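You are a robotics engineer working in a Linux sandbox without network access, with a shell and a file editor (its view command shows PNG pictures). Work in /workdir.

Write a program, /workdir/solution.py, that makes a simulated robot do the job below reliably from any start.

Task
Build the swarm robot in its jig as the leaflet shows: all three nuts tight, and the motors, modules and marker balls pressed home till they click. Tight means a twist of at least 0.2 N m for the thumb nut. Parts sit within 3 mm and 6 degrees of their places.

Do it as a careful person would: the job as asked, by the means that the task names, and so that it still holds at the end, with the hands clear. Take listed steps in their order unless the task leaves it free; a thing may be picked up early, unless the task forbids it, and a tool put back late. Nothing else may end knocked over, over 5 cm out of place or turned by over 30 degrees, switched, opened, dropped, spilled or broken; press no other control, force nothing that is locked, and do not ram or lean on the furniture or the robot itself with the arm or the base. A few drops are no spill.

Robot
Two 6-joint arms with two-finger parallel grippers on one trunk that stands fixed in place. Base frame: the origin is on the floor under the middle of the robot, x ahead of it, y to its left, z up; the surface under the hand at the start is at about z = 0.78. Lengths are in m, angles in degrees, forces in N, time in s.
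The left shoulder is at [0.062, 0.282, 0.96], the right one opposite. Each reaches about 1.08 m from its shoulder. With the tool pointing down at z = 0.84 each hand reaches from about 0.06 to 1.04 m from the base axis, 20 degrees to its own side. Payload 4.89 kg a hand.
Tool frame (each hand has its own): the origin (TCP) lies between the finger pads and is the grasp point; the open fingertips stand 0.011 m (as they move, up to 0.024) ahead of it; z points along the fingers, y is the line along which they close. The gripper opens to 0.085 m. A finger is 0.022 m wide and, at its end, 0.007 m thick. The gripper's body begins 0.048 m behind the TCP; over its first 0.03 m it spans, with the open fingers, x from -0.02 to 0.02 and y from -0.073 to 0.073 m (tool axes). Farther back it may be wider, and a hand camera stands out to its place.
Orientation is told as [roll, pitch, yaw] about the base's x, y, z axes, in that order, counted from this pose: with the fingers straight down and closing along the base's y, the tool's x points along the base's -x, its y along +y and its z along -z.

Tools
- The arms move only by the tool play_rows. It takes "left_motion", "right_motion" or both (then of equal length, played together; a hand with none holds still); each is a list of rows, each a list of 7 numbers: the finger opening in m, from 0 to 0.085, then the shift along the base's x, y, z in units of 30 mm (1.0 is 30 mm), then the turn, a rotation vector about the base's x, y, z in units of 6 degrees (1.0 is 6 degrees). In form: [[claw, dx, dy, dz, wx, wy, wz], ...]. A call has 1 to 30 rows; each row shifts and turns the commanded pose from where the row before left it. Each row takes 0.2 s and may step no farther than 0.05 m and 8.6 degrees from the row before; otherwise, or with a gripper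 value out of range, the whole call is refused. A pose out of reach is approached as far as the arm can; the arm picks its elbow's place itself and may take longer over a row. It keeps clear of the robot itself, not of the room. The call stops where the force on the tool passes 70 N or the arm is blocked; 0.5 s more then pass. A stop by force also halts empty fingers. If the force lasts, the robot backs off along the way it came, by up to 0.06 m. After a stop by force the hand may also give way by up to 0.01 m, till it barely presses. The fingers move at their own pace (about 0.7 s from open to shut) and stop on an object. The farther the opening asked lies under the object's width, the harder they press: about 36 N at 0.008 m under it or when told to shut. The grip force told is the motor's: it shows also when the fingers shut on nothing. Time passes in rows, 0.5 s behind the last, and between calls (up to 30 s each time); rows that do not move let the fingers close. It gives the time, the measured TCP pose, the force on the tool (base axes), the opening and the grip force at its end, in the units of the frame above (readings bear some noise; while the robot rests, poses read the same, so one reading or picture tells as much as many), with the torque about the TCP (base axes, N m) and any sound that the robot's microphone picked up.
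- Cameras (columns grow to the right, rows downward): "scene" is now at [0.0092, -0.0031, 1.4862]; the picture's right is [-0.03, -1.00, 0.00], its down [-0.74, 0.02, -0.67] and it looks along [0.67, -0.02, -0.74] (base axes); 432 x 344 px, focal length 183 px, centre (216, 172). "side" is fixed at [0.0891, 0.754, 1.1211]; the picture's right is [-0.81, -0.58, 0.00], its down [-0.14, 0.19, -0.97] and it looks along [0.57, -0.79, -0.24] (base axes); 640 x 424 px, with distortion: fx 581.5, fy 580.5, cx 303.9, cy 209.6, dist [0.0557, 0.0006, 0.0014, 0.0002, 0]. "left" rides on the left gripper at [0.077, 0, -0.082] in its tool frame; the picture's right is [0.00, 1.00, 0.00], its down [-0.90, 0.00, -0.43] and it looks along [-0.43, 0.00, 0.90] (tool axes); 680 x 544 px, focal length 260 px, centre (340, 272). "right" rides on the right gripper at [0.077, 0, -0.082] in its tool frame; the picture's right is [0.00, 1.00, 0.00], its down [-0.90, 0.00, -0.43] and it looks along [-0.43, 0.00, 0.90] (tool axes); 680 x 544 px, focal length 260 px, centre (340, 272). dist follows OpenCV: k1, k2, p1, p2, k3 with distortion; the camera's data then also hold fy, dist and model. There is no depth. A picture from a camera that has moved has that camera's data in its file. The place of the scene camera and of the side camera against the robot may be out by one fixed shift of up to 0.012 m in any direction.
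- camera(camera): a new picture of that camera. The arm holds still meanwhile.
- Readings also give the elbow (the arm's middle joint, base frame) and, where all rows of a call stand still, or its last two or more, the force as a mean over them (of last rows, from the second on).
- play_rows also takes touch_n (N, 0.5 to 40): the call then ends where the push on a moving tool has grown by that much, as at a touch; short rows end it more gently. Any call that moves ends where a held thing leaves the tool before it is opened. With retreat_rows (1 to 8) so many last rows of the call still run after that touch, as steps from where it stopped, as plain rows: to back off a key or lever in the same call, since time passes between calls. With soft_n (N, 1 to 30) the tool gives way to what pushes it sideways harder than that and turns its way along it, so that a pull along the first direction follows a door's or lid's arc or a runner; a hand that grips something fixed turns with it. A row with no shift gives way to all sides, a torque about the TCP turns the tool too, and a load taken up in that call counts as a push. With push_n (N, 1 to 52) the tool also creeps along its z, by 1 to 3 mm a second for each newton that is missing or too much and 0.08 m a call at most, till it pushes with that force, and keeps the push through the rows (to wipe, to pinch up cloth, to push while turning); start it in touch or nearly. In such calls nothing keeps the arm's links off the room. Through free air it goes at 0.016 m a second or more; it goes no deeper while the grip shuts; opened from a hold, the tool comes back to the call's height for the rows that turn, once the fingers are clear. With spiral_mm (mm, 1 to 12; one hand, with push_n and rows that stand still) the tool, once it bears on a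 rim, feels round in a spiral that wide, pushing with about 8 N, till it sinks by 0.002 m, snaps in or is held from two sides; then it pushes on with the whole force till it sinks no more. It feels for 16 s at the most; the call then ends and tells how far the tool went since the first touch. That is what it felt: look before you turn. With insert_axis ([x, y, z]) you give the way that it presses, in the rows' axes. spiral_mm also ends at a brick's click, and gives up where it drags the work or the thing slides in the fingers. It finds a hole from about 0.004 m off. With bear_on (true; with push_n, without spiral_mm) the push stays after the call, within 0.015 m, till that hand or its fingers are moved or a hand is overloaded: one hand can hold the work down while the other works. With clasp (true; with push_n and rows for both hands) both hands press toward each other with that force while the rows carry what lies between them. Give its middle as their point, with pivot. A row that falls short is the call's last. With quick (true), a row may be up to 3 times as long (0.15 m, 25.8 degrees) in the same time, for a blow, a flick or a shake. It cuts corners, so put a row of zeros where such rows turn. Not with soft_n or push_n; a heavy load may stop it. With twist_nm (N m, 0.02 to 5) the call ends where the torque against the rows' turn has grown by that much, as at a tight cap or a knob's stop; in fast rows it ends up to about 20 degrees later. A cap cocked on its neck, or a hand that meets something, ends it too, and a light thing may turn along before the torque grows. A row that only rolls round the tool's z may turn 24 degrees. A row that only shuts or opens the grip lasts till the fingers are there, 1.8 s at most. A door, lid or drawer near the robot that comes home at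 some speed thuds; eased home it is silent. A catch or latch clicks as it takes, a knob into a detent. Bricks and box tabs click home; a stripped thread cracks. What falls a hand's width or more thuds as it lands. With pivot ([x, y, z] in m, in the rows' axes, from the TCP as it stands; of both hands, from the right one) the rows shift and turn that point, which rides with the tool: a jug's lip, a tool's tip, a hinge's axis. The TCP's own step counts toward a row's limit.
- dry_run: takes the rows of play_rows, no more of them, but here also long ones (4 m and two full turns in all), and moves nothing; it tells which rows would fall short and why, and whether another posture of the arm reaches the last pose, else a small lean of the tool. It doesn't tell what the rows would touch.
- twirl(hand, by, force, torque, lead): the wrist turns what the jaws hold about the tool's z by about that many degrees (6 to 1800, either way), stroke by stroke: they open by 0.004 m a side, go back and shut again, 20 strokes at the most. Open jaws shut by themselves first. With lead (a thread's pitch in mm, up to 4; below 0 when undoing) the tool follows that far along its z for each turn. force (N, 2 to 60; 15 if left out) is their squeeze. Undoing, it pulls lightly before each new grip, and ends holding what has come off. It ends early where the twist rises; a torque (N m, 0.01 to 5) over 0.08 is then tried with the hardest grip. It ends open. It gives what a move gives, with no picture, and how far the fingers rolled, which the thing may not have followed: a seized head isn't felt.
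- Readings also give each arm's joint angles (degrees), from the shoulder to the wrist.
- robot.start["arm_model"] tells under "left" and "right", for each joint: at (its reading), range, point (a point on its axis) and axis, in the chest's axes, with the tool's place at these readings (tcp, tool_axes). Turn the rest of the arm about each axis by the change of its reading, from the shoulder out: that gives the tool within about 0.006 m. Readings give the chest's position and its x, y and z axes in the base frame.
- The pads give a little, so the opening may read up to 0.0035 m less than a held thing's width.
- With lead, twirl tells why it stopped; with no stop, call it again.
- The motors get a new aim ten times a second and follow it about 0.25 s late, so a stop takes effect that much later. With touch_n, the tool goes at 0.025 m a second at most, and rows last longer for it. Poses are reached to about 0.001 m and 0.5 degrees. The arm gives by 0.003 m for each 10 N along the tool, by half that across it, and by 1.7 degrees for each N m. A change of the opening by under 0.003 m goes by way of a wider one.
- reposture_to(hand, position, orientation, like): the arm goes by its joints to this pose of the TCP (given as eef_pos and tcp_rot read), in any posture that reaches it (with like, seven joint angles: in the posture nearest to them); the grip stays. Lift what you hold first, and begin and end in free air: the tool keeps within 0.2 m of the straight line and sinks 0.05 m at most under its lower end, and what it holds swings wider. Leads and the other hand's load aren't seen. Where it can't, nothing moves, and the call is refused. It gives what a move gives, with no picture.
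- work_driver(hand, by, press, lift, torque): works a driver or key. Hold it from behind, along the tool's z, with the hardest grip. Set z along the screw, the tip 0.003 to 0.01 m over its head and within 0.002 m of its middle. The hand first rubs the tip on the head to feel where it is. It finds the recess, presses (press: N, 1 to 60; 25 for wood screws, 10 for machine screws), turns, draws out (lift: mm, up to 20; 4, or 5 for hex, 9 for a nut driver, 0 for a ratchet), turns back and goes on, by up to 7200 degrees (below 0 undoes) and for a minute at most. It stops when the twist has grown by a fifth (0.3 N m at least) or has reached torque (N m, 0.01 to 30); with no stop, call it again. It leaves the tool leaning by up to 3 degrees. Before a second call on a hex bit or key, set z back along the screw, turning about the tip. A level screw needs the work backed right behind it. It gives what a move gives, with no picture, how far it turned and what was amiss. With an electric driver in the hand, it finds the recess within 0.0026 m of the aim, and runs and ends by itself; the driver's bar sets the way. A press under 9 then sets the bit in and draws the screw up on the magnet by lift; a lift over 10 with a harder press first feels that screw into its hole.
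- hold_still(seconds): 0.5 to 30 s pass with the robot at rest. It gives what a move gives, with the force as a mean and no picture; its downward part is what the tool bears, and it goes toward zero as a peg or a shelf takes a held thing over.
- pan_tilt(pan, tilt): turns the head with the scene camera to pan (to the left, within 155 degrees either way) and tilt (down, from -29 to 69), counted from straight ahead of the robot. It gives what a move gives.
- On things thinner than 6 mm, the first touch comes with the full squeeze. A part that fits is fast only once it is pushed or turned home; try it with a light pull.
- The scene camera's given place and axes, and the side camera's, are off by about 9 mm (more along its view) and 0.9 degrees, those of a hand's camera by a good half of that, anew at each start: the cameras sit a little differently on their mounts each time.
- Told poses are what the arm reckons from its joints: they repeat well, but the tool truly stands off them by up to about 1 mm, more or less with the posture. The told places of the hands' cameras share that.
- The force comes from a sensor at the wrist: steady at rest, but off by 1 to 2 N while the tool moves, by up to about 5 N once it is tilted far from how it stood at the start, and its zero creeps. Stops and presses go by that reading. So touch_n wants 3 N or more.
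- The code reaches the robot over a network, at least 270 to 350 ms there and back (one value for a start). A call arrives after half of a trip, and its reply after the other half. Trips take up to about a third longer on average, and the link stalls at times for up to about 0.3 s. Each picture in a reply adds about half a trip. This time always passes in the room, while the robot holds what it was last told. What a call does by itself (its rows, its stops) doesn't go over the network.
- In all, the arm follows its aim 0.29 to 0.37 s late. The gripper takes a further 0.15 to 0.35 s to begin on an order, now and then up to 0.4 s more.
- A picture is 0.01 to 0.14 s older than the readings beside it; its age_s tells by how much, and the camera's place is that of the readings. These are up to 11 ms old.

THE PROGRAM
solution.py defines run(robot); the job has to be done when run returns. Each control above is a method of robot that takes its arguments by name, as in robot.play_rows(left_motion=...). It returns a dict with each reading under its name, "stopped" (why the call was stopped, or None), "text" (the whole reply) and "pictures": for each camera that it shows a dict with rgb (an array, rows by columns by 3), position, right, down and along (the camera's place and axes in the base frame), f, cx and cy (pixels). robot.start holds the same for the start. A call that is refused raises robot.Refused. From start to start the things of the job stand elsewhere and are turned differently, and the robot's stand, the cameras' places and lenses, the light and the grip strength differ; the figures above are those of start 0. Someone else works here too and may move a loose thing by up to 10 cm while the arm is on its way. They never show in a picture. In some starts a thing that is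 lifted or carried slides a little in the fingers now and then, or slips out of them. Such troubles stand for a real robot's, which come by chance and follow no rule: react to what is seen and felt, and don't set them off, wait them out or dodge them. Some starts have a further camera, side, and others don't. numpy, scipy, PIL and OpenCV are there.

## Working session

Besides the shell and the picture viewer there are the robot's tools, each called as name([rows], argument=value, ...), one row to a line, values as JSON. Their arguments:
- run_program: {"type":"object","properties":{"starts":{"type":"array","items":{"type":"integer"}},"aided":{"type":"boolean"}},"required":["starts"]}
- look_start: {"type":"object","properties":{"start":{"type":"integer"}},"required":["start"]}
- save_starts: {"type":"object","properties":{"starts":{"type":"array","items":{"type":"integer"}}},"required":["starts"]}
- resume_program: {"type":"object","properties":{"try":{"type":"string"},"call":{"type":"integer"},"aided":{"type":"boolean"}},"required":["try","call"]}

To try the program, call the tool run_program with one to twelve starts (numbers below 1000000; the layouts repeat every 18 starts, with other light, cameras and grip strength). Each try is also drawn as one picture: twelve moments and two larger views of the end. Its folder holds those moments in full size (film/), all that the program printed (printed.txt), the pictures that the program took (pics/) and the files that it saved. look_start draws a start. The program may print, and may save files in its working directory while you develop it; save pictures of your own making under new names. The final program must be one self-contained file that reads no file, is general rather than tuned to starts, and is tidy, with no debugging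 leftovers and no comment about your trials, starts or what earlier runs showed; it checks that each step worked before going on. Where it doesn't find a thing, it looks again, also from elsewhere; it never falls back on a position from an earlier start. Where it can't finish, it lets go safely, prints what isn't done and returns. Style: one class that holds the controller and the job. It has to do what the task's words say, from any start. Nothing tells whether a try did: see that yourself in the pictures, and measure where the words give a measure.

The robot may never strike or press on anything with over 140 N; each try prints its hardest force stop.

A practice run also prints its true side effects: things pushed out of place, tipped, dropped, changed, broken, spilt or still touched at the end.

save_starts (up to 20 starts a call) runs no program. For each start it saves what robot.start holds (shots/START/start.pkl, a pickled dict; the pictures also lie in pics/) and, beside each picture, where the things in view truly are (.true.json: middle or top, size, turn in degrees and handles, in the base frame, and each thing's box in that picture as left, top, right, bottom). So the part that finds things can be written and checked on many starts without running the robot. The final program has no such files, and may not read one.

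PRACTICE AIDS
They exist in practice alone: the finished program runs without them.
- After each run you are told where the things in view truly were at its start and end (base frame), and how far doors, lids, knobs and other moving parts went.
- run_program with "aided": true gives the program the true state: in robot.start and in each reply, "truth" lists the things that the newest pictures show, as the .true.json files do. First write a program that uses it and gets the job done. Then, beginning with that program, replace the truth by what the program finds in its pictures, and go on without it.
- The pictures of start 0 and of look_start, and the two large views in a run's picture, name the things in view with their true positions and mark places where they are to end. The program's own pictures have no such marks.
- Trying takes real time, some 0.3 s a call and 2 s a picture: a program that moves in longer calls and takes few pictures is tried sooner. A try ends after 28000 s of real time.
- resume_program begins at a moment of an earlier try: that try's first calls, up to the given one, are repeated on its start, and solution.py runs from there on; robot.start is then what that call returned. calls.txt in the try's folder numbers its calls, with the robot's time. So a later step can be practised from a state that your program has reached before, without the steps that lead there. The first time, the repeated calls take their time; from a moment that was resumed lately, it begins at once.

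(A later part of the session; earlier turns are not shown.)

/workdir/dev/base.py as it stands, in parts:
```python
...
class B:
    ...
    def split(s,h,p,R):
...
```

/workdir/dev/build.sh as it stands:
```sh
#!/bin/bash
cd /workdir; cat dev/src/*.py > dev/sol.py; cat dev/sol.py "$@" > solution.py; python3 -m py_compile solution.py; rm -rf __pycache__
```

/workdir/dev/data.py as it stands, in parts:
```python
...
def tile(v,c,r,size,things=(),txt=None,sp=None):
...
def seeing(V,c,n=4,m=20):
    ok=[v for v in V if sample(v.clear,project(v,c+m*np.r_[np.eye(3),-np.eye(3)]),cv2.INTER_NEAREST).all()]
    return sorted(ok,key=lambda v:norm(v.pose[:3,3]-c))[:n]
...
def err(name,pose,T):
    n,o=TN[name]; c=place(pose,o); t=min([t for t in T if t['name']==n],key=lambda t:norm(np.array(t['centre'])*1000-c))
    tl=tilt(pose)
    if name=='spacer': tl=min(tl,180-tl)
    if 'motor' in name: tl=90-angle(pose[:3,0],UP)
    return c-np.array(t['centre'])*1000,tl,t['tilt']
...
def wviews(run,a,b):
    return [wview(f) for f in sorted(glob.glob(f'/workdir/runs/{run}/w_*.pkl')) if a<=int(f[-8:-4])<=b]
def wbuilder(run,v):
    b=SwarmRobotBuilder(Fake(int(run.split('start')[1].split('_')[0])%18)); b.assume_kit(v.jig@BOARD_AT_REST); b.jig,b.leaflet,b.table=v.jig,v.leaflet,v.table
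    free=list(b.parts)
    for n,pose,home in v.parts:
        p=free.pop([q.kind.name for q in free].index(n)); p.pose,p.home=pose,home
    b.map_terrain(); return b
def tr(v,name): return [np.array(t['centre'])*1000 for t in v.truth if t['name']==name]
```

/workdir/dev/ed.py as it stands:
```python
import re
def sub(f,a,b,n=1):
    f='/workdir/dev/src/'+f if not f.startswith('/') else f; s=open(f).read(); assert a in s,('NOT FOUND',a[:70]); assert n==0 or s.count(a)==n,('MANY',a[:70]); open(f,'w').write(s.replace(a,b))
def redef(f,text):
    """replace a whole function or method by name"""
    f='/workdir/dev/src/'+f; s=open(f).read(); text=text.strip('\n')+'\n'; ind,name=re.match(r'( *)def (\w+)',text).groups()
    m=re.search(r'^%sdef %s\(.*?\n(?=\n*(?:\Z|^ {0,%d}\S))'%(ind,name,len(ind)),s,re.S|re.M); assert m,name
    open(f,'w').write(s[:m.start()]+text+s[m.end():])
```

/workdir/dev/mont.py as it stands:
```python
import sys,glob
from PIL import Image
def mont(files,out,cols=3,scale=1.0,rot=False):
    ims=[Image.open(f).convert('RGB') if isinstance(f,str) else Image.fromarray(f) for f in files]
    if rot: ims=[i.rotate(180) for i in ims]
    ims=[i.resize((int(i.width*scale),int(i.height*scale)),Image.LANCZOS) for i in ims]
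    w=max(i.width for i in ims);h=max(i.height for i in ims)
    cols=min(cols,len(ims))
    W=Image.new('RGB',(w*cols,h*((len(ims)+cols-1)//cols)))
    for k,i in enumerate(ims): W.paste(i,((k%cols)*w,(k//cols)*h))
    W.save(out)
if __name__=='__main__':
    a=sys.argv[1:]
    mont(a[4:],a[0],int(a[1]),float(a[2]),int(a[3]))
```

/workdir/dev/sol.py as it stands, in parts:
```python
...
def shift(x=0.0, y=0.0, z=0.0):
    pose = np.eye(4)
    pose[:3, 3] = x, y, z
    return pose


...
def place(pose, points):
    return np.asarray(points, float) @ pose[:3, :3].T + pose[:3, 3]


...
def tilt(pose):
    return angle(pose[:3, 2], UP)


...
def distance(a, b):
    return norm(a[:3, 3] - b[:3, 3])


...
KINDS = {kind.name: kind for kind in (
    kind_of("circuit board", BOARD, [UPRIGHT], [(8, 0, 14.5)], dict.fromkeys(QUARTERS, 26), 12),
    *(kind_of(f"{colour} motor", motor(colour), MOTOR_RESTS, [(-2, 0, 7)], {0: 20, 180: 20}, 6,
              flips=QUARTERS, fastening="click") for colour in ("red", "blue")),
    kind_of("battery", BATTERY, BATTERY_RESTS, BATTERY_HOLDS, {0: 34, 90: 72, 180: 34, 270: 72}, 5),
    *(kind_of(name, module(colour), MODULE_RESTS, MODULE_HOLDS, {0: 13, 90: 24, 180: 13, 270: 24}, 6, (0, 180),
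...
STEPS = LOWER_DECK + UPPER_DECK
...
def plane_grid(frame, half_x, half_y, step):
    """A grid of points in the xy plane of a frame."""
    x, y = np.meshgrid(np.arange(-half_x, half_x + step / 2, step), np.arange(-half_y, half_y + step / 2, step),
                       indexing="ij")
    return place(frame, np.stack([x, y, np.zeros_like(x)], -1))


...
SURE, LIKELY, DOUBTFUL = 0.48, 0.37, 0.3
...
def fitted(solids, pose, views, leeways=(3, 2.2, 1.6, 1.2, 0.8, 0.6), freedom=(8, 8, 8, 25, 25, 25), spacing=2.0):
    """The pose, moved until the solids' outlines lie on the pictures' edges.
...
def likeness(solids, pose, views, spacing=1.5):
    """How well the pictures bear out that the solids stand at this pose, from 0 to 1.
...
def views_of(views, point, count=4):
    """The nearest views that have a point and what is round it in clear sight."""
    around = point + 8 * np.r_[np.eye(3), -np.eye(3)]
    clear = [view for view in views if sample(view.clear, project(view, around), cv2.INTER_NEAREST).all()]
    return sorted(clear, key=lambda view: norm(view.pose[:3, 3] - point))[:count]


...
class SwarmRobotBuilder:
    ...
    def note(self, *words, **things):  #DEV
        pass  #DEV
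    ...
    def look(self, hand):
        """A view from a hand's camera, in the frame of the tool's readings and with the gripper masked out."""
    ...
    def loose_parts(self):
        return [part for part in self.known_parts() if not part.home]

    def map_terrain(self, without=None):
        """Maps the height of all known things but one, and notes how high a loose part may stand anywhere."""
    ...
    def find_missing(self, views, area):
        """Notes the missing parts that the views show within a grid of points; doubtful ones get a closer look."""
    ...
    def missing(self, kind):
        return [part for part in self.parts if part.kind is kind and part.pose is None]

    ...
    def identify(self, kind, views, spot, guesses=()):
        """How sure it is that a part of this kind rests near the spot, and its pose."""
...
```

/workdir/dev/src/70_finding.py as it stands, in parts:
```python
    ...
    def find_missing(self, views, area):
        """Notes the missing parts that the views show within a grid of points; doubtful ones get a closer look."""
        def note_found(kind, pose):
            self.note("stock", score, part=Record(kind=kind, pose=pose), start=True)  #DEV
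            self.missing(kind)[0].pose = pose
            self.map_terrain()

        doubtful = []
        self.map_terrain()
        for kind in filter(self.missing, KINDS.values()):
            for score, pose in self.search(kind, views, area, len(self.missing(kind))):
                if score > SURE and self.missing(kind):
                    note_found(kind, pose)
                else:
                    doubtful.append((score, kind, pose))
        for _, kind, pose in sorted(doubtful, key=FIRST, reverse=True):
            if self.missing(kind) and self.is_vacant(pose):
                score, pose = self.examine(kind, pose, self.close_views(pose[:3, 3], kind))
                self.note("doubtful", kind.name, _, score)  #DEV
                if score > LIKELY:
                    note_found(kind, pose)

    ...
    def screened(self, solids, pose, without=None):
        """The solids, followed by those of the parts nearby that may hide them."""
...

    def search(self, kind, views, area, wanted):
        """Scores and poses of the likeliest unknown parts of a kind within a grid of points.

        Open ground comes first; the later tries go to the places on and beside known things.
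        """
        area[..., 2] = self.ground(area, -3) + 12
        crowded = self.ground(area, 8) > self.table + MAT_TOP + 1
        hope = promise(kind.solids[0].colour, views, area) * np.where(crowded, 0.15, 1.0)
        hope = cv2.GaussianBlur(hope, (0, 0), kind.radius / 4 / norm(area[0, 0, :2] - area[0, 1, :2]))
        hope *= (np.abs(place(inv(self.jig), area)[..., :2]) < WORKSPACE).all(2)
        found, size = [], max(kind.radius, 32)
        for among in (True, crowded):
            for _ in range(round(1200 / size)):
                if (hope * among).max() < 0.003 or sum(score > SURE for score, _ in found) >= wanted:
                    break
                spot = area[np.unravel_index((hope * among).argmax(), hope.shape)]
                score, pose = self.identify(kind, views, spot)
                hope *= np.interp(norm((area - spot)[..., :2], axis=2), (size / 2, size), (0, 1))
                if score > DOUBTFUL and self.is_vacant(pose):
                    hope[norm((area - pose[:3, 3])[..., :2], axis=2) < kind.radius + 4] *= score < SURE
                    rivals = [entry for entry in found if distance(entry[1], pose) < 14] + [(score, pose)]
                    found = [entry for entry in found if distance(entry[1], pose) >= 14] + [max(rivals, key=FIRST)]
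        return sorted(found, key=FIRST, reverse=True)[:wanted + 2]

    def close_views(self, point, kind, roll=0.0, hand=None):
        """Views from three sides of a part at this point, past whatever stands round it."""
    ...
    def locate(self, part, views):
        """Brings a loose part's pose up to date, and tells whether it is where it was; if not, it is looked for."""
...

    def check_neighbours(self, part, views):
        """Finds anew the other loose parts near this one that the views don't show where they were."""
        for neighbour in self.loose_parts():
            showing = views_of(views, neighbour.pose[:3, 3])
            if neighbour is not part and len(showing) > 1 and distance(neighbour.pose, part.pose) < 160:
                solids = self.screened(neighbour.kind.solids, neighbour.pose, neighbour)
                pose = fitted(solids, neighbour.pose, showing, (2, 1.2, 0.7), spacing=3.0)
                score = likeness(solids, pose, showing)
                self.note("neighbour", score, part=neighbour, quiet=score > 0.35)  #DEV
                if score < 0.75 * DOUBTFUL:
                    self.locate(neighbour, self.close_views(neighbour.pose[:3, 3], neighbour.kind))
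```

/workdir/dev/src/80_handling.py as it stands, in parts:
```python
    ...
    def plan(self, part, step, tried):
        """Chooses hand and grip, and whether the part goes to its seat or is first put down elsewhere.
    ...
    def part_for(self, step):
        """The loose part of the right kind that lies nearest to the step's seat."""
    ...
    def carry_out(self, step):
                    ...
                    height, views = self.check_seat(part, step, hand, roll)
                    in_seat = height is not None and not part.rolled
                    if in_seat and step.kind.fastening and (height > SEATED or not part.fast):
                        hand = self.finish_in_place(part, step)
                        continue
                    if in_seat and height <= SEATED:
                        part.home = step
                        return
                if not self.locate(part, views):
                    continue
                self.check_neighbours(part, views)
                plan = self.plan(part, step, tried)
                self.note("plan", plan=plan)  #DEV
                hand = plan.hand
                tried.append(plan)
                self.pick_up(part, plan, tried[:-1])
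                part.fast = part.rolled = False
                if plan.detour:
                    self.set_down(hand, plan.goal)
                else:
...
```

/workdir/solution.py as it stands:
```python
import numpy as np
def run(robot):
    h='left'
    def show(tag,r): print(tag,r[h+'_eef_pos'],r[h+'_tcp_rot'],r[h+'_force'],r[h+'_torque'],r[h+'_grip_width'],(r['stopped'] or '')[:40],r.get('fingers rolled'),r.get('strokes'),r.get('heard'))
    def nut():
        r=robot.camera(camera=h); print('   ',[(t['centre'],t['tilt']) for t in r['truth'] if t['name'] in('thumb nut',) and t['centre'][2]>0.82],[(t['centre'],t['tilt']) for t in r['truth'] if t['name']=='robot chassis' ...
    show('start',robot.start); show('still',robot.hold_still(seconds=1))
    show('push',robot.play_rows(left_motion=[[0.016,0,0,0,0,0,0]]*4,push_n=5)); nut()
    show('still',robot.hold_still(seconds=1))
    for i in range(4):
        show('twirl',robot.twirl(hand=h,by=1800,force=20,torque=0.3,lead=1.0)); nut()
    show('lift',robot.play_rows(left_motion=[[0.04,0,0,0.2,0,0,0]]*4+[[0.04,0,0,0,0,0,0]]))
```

```bash
cd /workdir/dev && export OMP_NUM_THREADS=1 OPENBLAS_NUM_THREADS=1 && ./build.sh >/dev/null; cat > t34.py <<'E'
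from data import *
R='024_start251'
V=wviews(R,181,207)
t=[t for t in V[-1].truth if t['name'] in('battery pack','radio module')]; print(t)
c=tr(V[-1],'battery pack')[0]
ims=[tile(v,c,70,300,txt=str(v.n)) for v in seeing(V,c,8,10)]
cv2.imwrite('o.png',np.vstack([np.hstack(ims[:4]),np.hstack(ims[4:8])])[...,::-1])
E
python t34.py
```

```text
[{'name': 'battery pack', 'centre': [0.824, 0.392, 0.806], 'size': [0.072, 0.034, 0.022], 'yaw': -18.0, 'tilt': 90, 'foot_top_z': [0.789, 0.823]}, {'name': 'radio module', 'centre': [0.818, 0.365, 0.795], 'size': [0.024, 0.013, 0.028], 'yaw': -163.0, 'tilt': 90, 'foot_top_z': [0.789, 0.802]}]
```

View /workdir/dev/o.png

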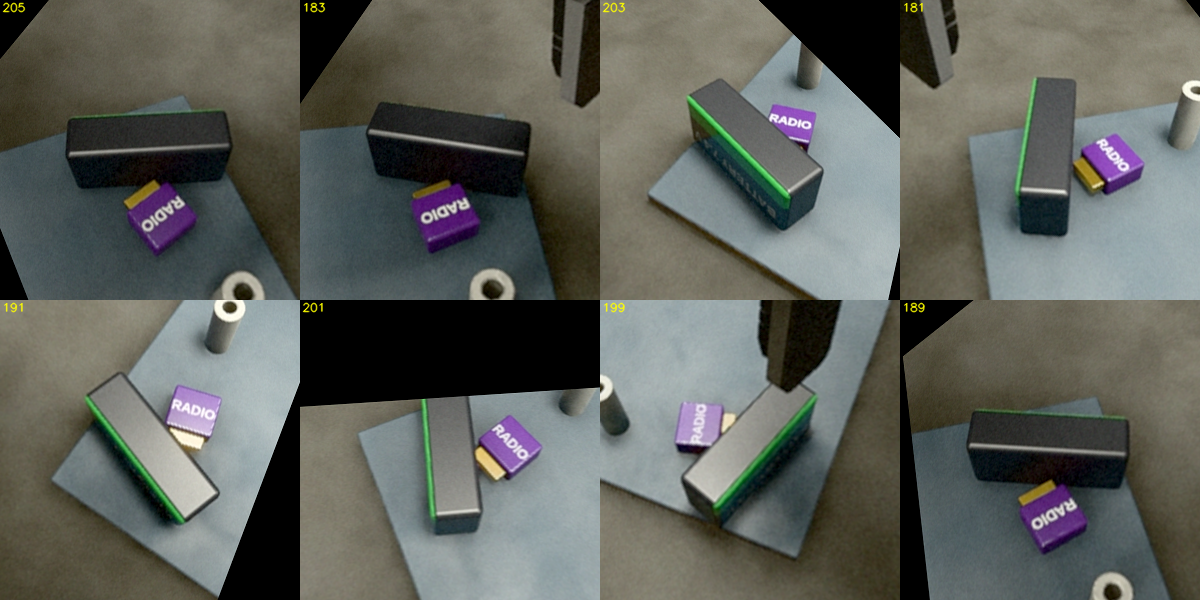

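```bash
cd /workdir/dev && export OMP_NUM_THREADS=1 OPENBLAS_NUM_THREADS=1 && cat > t34.py <<'E'
from data import *
R='024_start251'
V=wviews(R,187,207); B=wbuilder(R,V[-1]); K=KINDS['battery']
c=tr(V[-1],'battery pack')[0]
print([(p.kind.name,p.pose[:3,3].round()) for p in B.loose_parts() if norm(p.pose[:3,3]-c)<80])
for VV in (V[:-3],V[-3:]):
    s,p=B.identify(K,VV,c); W=views_of(VV,c); print(round(s,2),round(likeness(K.solids,p,W),2),p[:3,3]-c,tilt(p))
for q in B.parts:
    if q.kind.name=='radio module': q.pose=None
B.map_terrain()
for VV in (V[:-3],V[-3:]):
    s,p=B.identify(K,VV,c); W=views_of(VV,c); print(round(s,2),round(likeness(K.solids,p,W),2),p[:3,3]-c,tilt(p))
E
python t34.py
```

```text
[('spacer', array([829., 319., 806.])), ('radio module', array([813., 386., 805.]))]
0.36 0.6 [-0.56  0.08 -1.26] 90.00000062282984
0.32 0.56 [-0.31 -0.15 -2.04] 87.3569483490971
0.6 0.6 [-0.56  0.08 -1.26] 90.00000062282984
0.59 0.59 [-0.38 -0.07 -1.72] 89.99999915649872
```

```bash
cd /workdir/dev && export OMP_NUM_THREADS=1 OPENBLAS_NUM_THREADS=1 && python - <<'E'
from ed import *
redef('70_finding.py','''
    def check_neighbours(self, part, views):
        """Tells whether the other loose parts near this one are where they were; one that isn't is looked for."""
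        unseen = [neighbour for neighbour in self.loose_parts() if neighbour is not part
                  and distance(neighbour.pose, part.pose) < 160 and self.is_gone(neighbour, views)]
        return all(self.locate(neighbour, self.close_views(neighbour.pose[:3, 3], neighbour.kind))
                   for neighbour in unseen)
''')
sub('70_finding.py','''    def search(self, kind, views, area, wanted):''','''    def is_gone(self, part, views):
        """Whether the views have the place of a part in sight, and don't show it there."""
        showing = [view for view in views_of(views, part.pose[:3, 3]) if distance(view.pose, part.pose) < 350]
        if len(showing) < 2:
            return False
        solids = self.screened(part.kind.solids, part.pose, part)
        pose = fitted(solids, part.pose, showing, (2, 1.2, 0.7), spacing=3.0)
        self.note("neighbour", likeness(solids, pose, showing), part=part, quiet=likeness(solids, pose, showing) > 0.35)  #DEV
        return likeness(solids, pose, showing) < 0.75 * DOUBTFUL

    def search(self, kind, views, area, wanted):''')
sub('70_finding.py','''        """Notes the missing parts that the views show within a grid of points; doubtful ones get a closer look."""
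''','''        """Notes the missing parts that the views show within a grid of points; doubtful ones get a closer look.

        A part that went astray may have pushed others aside, so those count as missing too.
        """
''')
sub('70_finding.py','''        doubtful = []
        self.map_terrain()
''','''        for part in self.loose_parts():
            if self.is_gone(part, views):
                part.pose = None
        doubtful = []
        self.map_terrain()
''')
sub('80_handling.py','''                if not self.locate(part, views):
                    continue
                self.check_neighbours(part, views)
''','''                if not (self.locate(part, views) and self.check_neighbours(part, views)):
                    continue
''')
E
./build.sh >/dev/null
cat > t35.py <<'E'
# how often does is_gone call a part gone that truly is there (and the reverse)?
from data import *
import collections
res=[]
for R in sys.argv[1:]:
    L=[l.split() for l in open(f'/workdir/runs/{R}/log.txt')]
    ns=sorted(int(f[-8:-4]) for f in glob.glob(f'/workdir/runs/{R}/w_*.pkl'))
    for w in L:
        if len(w)>1 and w[1]=='locate':
            n=int(w[0])
            if n not in ns: continue
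            i=ns.index(n); V=wviews(R,ns[i-2],n); B=wbuilder(R,V[-1]); T=[t for v in V for t in v.truth]
            sc=[]
            B.note=lambda *a,**k: sc.append(a[1])
            for p in B.loose_parts():
                sc.clear(); g=B.is_gone(p,V)
                if not sc: continue
                try: e=norm(err(p.kind.name,p.pose,T)[0])
                except ValueError: e=-1
                d=np.mean([distance(v.pose,p.pose) for v in V])
                res.append((R,n,p.kind.name,round(sc[0],2),round(e),round(d),g))
there=[r for r in res if 0<=r[4]<5]; print(len(there),np.percentile([r[3] for r in there],[0,1,5,25,50]))
print([r for r in there if r[6]]); print([r for r in res if r[4]>=5 or r[4]<0])
E
time python t35.py 024_start237 024_start249 024_start257 019_start45 019_start126 019_start137 019_start38
```

```text
253 [0.24 0.41 0.47 0.54 0.59]
[]
[('024_start237', 153, 'blue motor', np.float64(0.09), 20, 196, np.True_), ('024_start237', 261, 'spacer', np.float64(0.03), 35, 197, np.True_), ('024_start237', 353, 'circuit board', np.float64(0.14), 48, 235, np.True_), ('024_start237', 430, 'thumb nut', np.float64(0.0), 64, 191, np.True_), ('024_start237', 527, 'radio module', np.float64(0.02), 30, 192, np.True_), ('024_start237', 649, 'sensor module', np.float64(0.0), 70, 204, np.True_), ('024_start249', 247, 'spacer', np.float64(0.04), 40, 197, np.True_), ('024_start249', 338, 'circuit board', np.float64(0.09), 59, 236, np.True_), ('024_start249', 410, 'thumb nut', np.float64(0.02), 110, 207, np.True_), ('024_start249', 531, 'radio module', np.float64(0.01), 46, 198, np.True_), ('024_start249', 672, 'marker ball', np.float64(0.02), 38, 195, np.True_), ('024_start249', 706, 'marker ball', np.float64(0.09), 119, 203, np.True_), ('024_start257', 160, 'red motor',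 np.float64(0.02), 47, 194, np.True_), ('024_start257', 247, 'battery', np.float64(0.04), 36, 182, np.True_), ('024_start257', 310, 'spacer', np.float64(0.1), 49, 183, np.True_), ('024_start257', 431, 'circuit board', np.float64(0.08), 74, 232, np.True_), ('024_start257', 515, 'thumb nut', np.float64(0.01), 34, 194, np.True_), ('024_start257', 756, 'marker ball', np.float64(0.01), 91, 198, np.True_), ('024_start257', 762, 'marker ball', np.float64(0.37), 7, 198, np.False_), ('024_start257', 806, 'marker ball', np.float64(0.03), 39, 202, np.True_), ('019_start126', 121, 'red motor', np.float64(0.01), 631, 186, np.True_), ('019_start137', 295, 'circuit board', np.float64(0.16), 46, 228, np.True_), ('019_start38', 167, 'blue motor', np.float64(0.02), 39, 187, np.True_), ('019_start38', 294, 'spacer', np.float64(0.07), 20, 199, np.True_), ('019_start38', 509, 'radio module', np.float64(0.01), 30, 198, np.True_)]
real	0m32.985s
user	0m31.346s
sys	0m1.246s
```

```bash
cd /workdir/dev && export OMP_NUM_THREADS=1 OPENBLAS_NUM_THREADS=1 && cat > t36.py <<'E'
from data import *
for R in sys.argv[1:]:
    L=[l.split() for l in open(f'/workdir/runs/{R}/log.txt')]
    ns=sorted(int(f[-8:-4]) for f in glob.glob(f'/workdir/runs/{R}/w_*.pkl'))
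    n=[int(w[0]) for w in L if w[1]=='stock']
    if not n: continue
    i=ns.index(n[0]); V=wviews(R,ns[i-23],n[0]); j=ns.index(n[-1]); B=wbuilder(R,wviews(R,ns[j+1],ns[j+1])[0])
    sc=[]; B.note=lambda *a,**k: sc.append((round(float(a[1]),2),k['part'].kind.name))
    g=[p.kind.name for p in B.loose_parts() if B.is_gone(p,V)]
    print(R,len(sc),sorted(sc)[:3],[s for s in sc if 'board' in s[1]],g)
R='024_start251'
for a,b,h in ((181,185,150),(187,201,190)):
    V=wviews(R,a,b); B=wbuilder(R,wviews(R,187,187)[0]); B.note=lambda *a,**k: a[0]=='stock' and print(a,k['part'].kind.name,k['part'].pose[:3,3].round(),round(tilt(k['part'].pose)))
    B.close_views=lambda *a: V[:3]
    B.find_missing(V,plane_grid(shift(*place(B.jig,(81,336,25))),h,h,3))
    part=B.part_for(STEPS[2]); p=B.plan(part,STEPS[2],[]); print(p.hand,p.cost,p.detour,p.grip.width)
E
python t36.py 019_start45 019_start46 019_start137 019_start126 019_start38 019_start147 012_start20 012_start1 024_start241 022_start216
```

```text
019_start45 15 [(0.47, 'radio module'), (0.48, 'marker ball'), (0.5, 'marker ball')] [(0.67, 'circuit board')] []
019_start46 11 [(0.01, 'spacer'), (0.55, 'radio module'), (0.6, 'spacer')] [(0.67, 'circuit board')] ['spacer']
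019_start137 15 [(0.51, 'red motor'), (0.56, 'radio module'), (0.56, 'thumb nut')] [(0.63, 'circuit board')] []
019_start126 15 [(0.44, 'radio module'), (0.5, 'marker ball'), (0.53, 'marker ball')] [(0.66, 'circuit board')] []
019_start38 5 [(0.04, 'radio module'), (0.51, 'marker ball'), (0.55, 'marker ball')] [] ['radio module']
019_start147 15 [(0.55, 'battery'), (0.55, 'radio module'), (0.55, 'spacer')] [(0.64, 'circuit board')] []
012_start20 7 [(0.02, 'thumb nut'), (0.47, 'radio module'), (0.56, 'sensor module')] [] ['thumb nut']
012_start1 15 [(0.47, 'marker ball'), (0.48, 'marker ball'), (0.5, 'marker ball')] [(0.63, 'circuit board')] []
024_start241 7 [(0.01, 'thumb nut'), (0.46, 'radio module'), (0.57, 'marker ball')] [] ['thumb nut']
022_start216 4 [(0.47, 'marker ball'), (0.5, 'marker ball'), (0.51, 'marker ball')] [] []
('stock', np.float64(0.5704588841742951)) radio module [818. 363. 795.] 90Traceback (most recent call last):
  File "/workdir/dev/t36.py", line 16, in <module>
    part=B.part_for(STEPS[2]); p=B.plan(part,STEPS[2],[]); print(p.hand,p.cost,p.detour,p.grip.width)
  File "/workdir/dev/sol.py", line 1522, in part_for
    raise RuntimeError(f"no {step.kind.name} was found")
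RuntimeError: no battery was found
```

```bash
cd /workdir/dev && export OMP_NUM_THREADS=1 OPENBLAS_NUM_THREADS=1 && cat > t36.py <<'E'
from data import *
R='024_start251'
for a,b,h in ((181,185,150),(187,201,190)):
    V=wviews(R,a,b); B=wbuilder(R,wviews(R,187,187)[0]); B.note=lambda *a,**k: a[0] in('stock',) and print(a,k['part'].kind.name,k['part'].pose[:3,3].round(),round(tilt(k['part'].pose)))
    B.close_views=lambda *a: V[:3]
    I=B.identify
    def ident(k,v,s,*g):
        r=I(k,v,s,*g); print('  id',k.name,s.round(),round(r[0],2),r[1][:3,3].round(),round(tilt(r[1]))); return r
    B.identify=ident
    B.find_missing(V,plane_grid(shift(*place(B.jig,(81,336,25))),h,h,3))
    if B.missing(KINDS['battery']): print('missing'); continue
    part=B.part_for(STEPS[2]); p=B.plan(part,STEPS[2],[]); print(p.hand,p.cost,p.detour,p.grip.width,round(180-tilt(p.tool)),tilt(p.goal))
E
python t36.py
```

```text
  id battery [825. 405. 800.] 0.47 [824. 392. 804.] 90
  id battery [864. 393. 791.] 0.15 [849. 385. 803.] 85
  id battery [894. 384. 791.] 0.05 [902. 395. 794.] 90
  id battery [798. 414. 800.] 0.21 [810. 397. 804.] 90
  id radio module [819. 357. 800.] 0.57 [818. 363. 795.] 90
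('stock', np.float64(0.5704588841742951)) radio module [818. 363. 795.] 90
  id battery [824. 392. 804.] 0.14 [824. 392. 805.] 90
missing
  id battery [827. 401. 800.] 0.6 [823. 392. 805.] 90
('stock', np.float64(0.6004920781310145)) battery [823. 392. 805.] 90
  id radio module [821. 359. 800.] 0.51 [818. 362. 794.] 90
('stock', np.float64(0.5086641971435498)) radio module [818. 362. 794.] 90
left 148.1531826269801 True 72 60 0.0
```

```bash
cd /workdir/dev && export OMP_NUM_THREADS=1 OPENBLAS_NUM_THREADS=1 && python - <<'E'
from ed import *
sub('80_handling.py','''                if not (self.locate(part, views) and self.check_neighbours(part, views)):
                    continue
''','''                if not (self.locate(part, views) and self.check_neighbours(part, views)):
                    roll = next(rolls)
                    continue
''')
E
cat final.sh; ./final.sh; cd ..; wc -l solution.py; grep -n "DEV\|note(" solution.py | head
df -h /workdir | tail -1; du -sh runs
```

```text
#!/bin/bash
cd /workdir; cat dev/src/*.py > dev/sol.py; grep -v '#DEV' dev/sol.py | python3 -c "
import sys,re
s=sys.stdin.read(); s=re.sub(r'\n{4,}','\n\n\n',s); s=re.sub(r'\n+(# -{20,})',r'\n\n\n\1',s); sys.stdout.write(s)" > solution.py; python3 -m py_compile solution.py; rm -rf __pycache__; python3 dev/names.py solution.py; wc -l solution.py
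long: []
1576 solution.py
1576 solution.py
/dev/vda        252G   15G   67G  19% /
13G	runs
```

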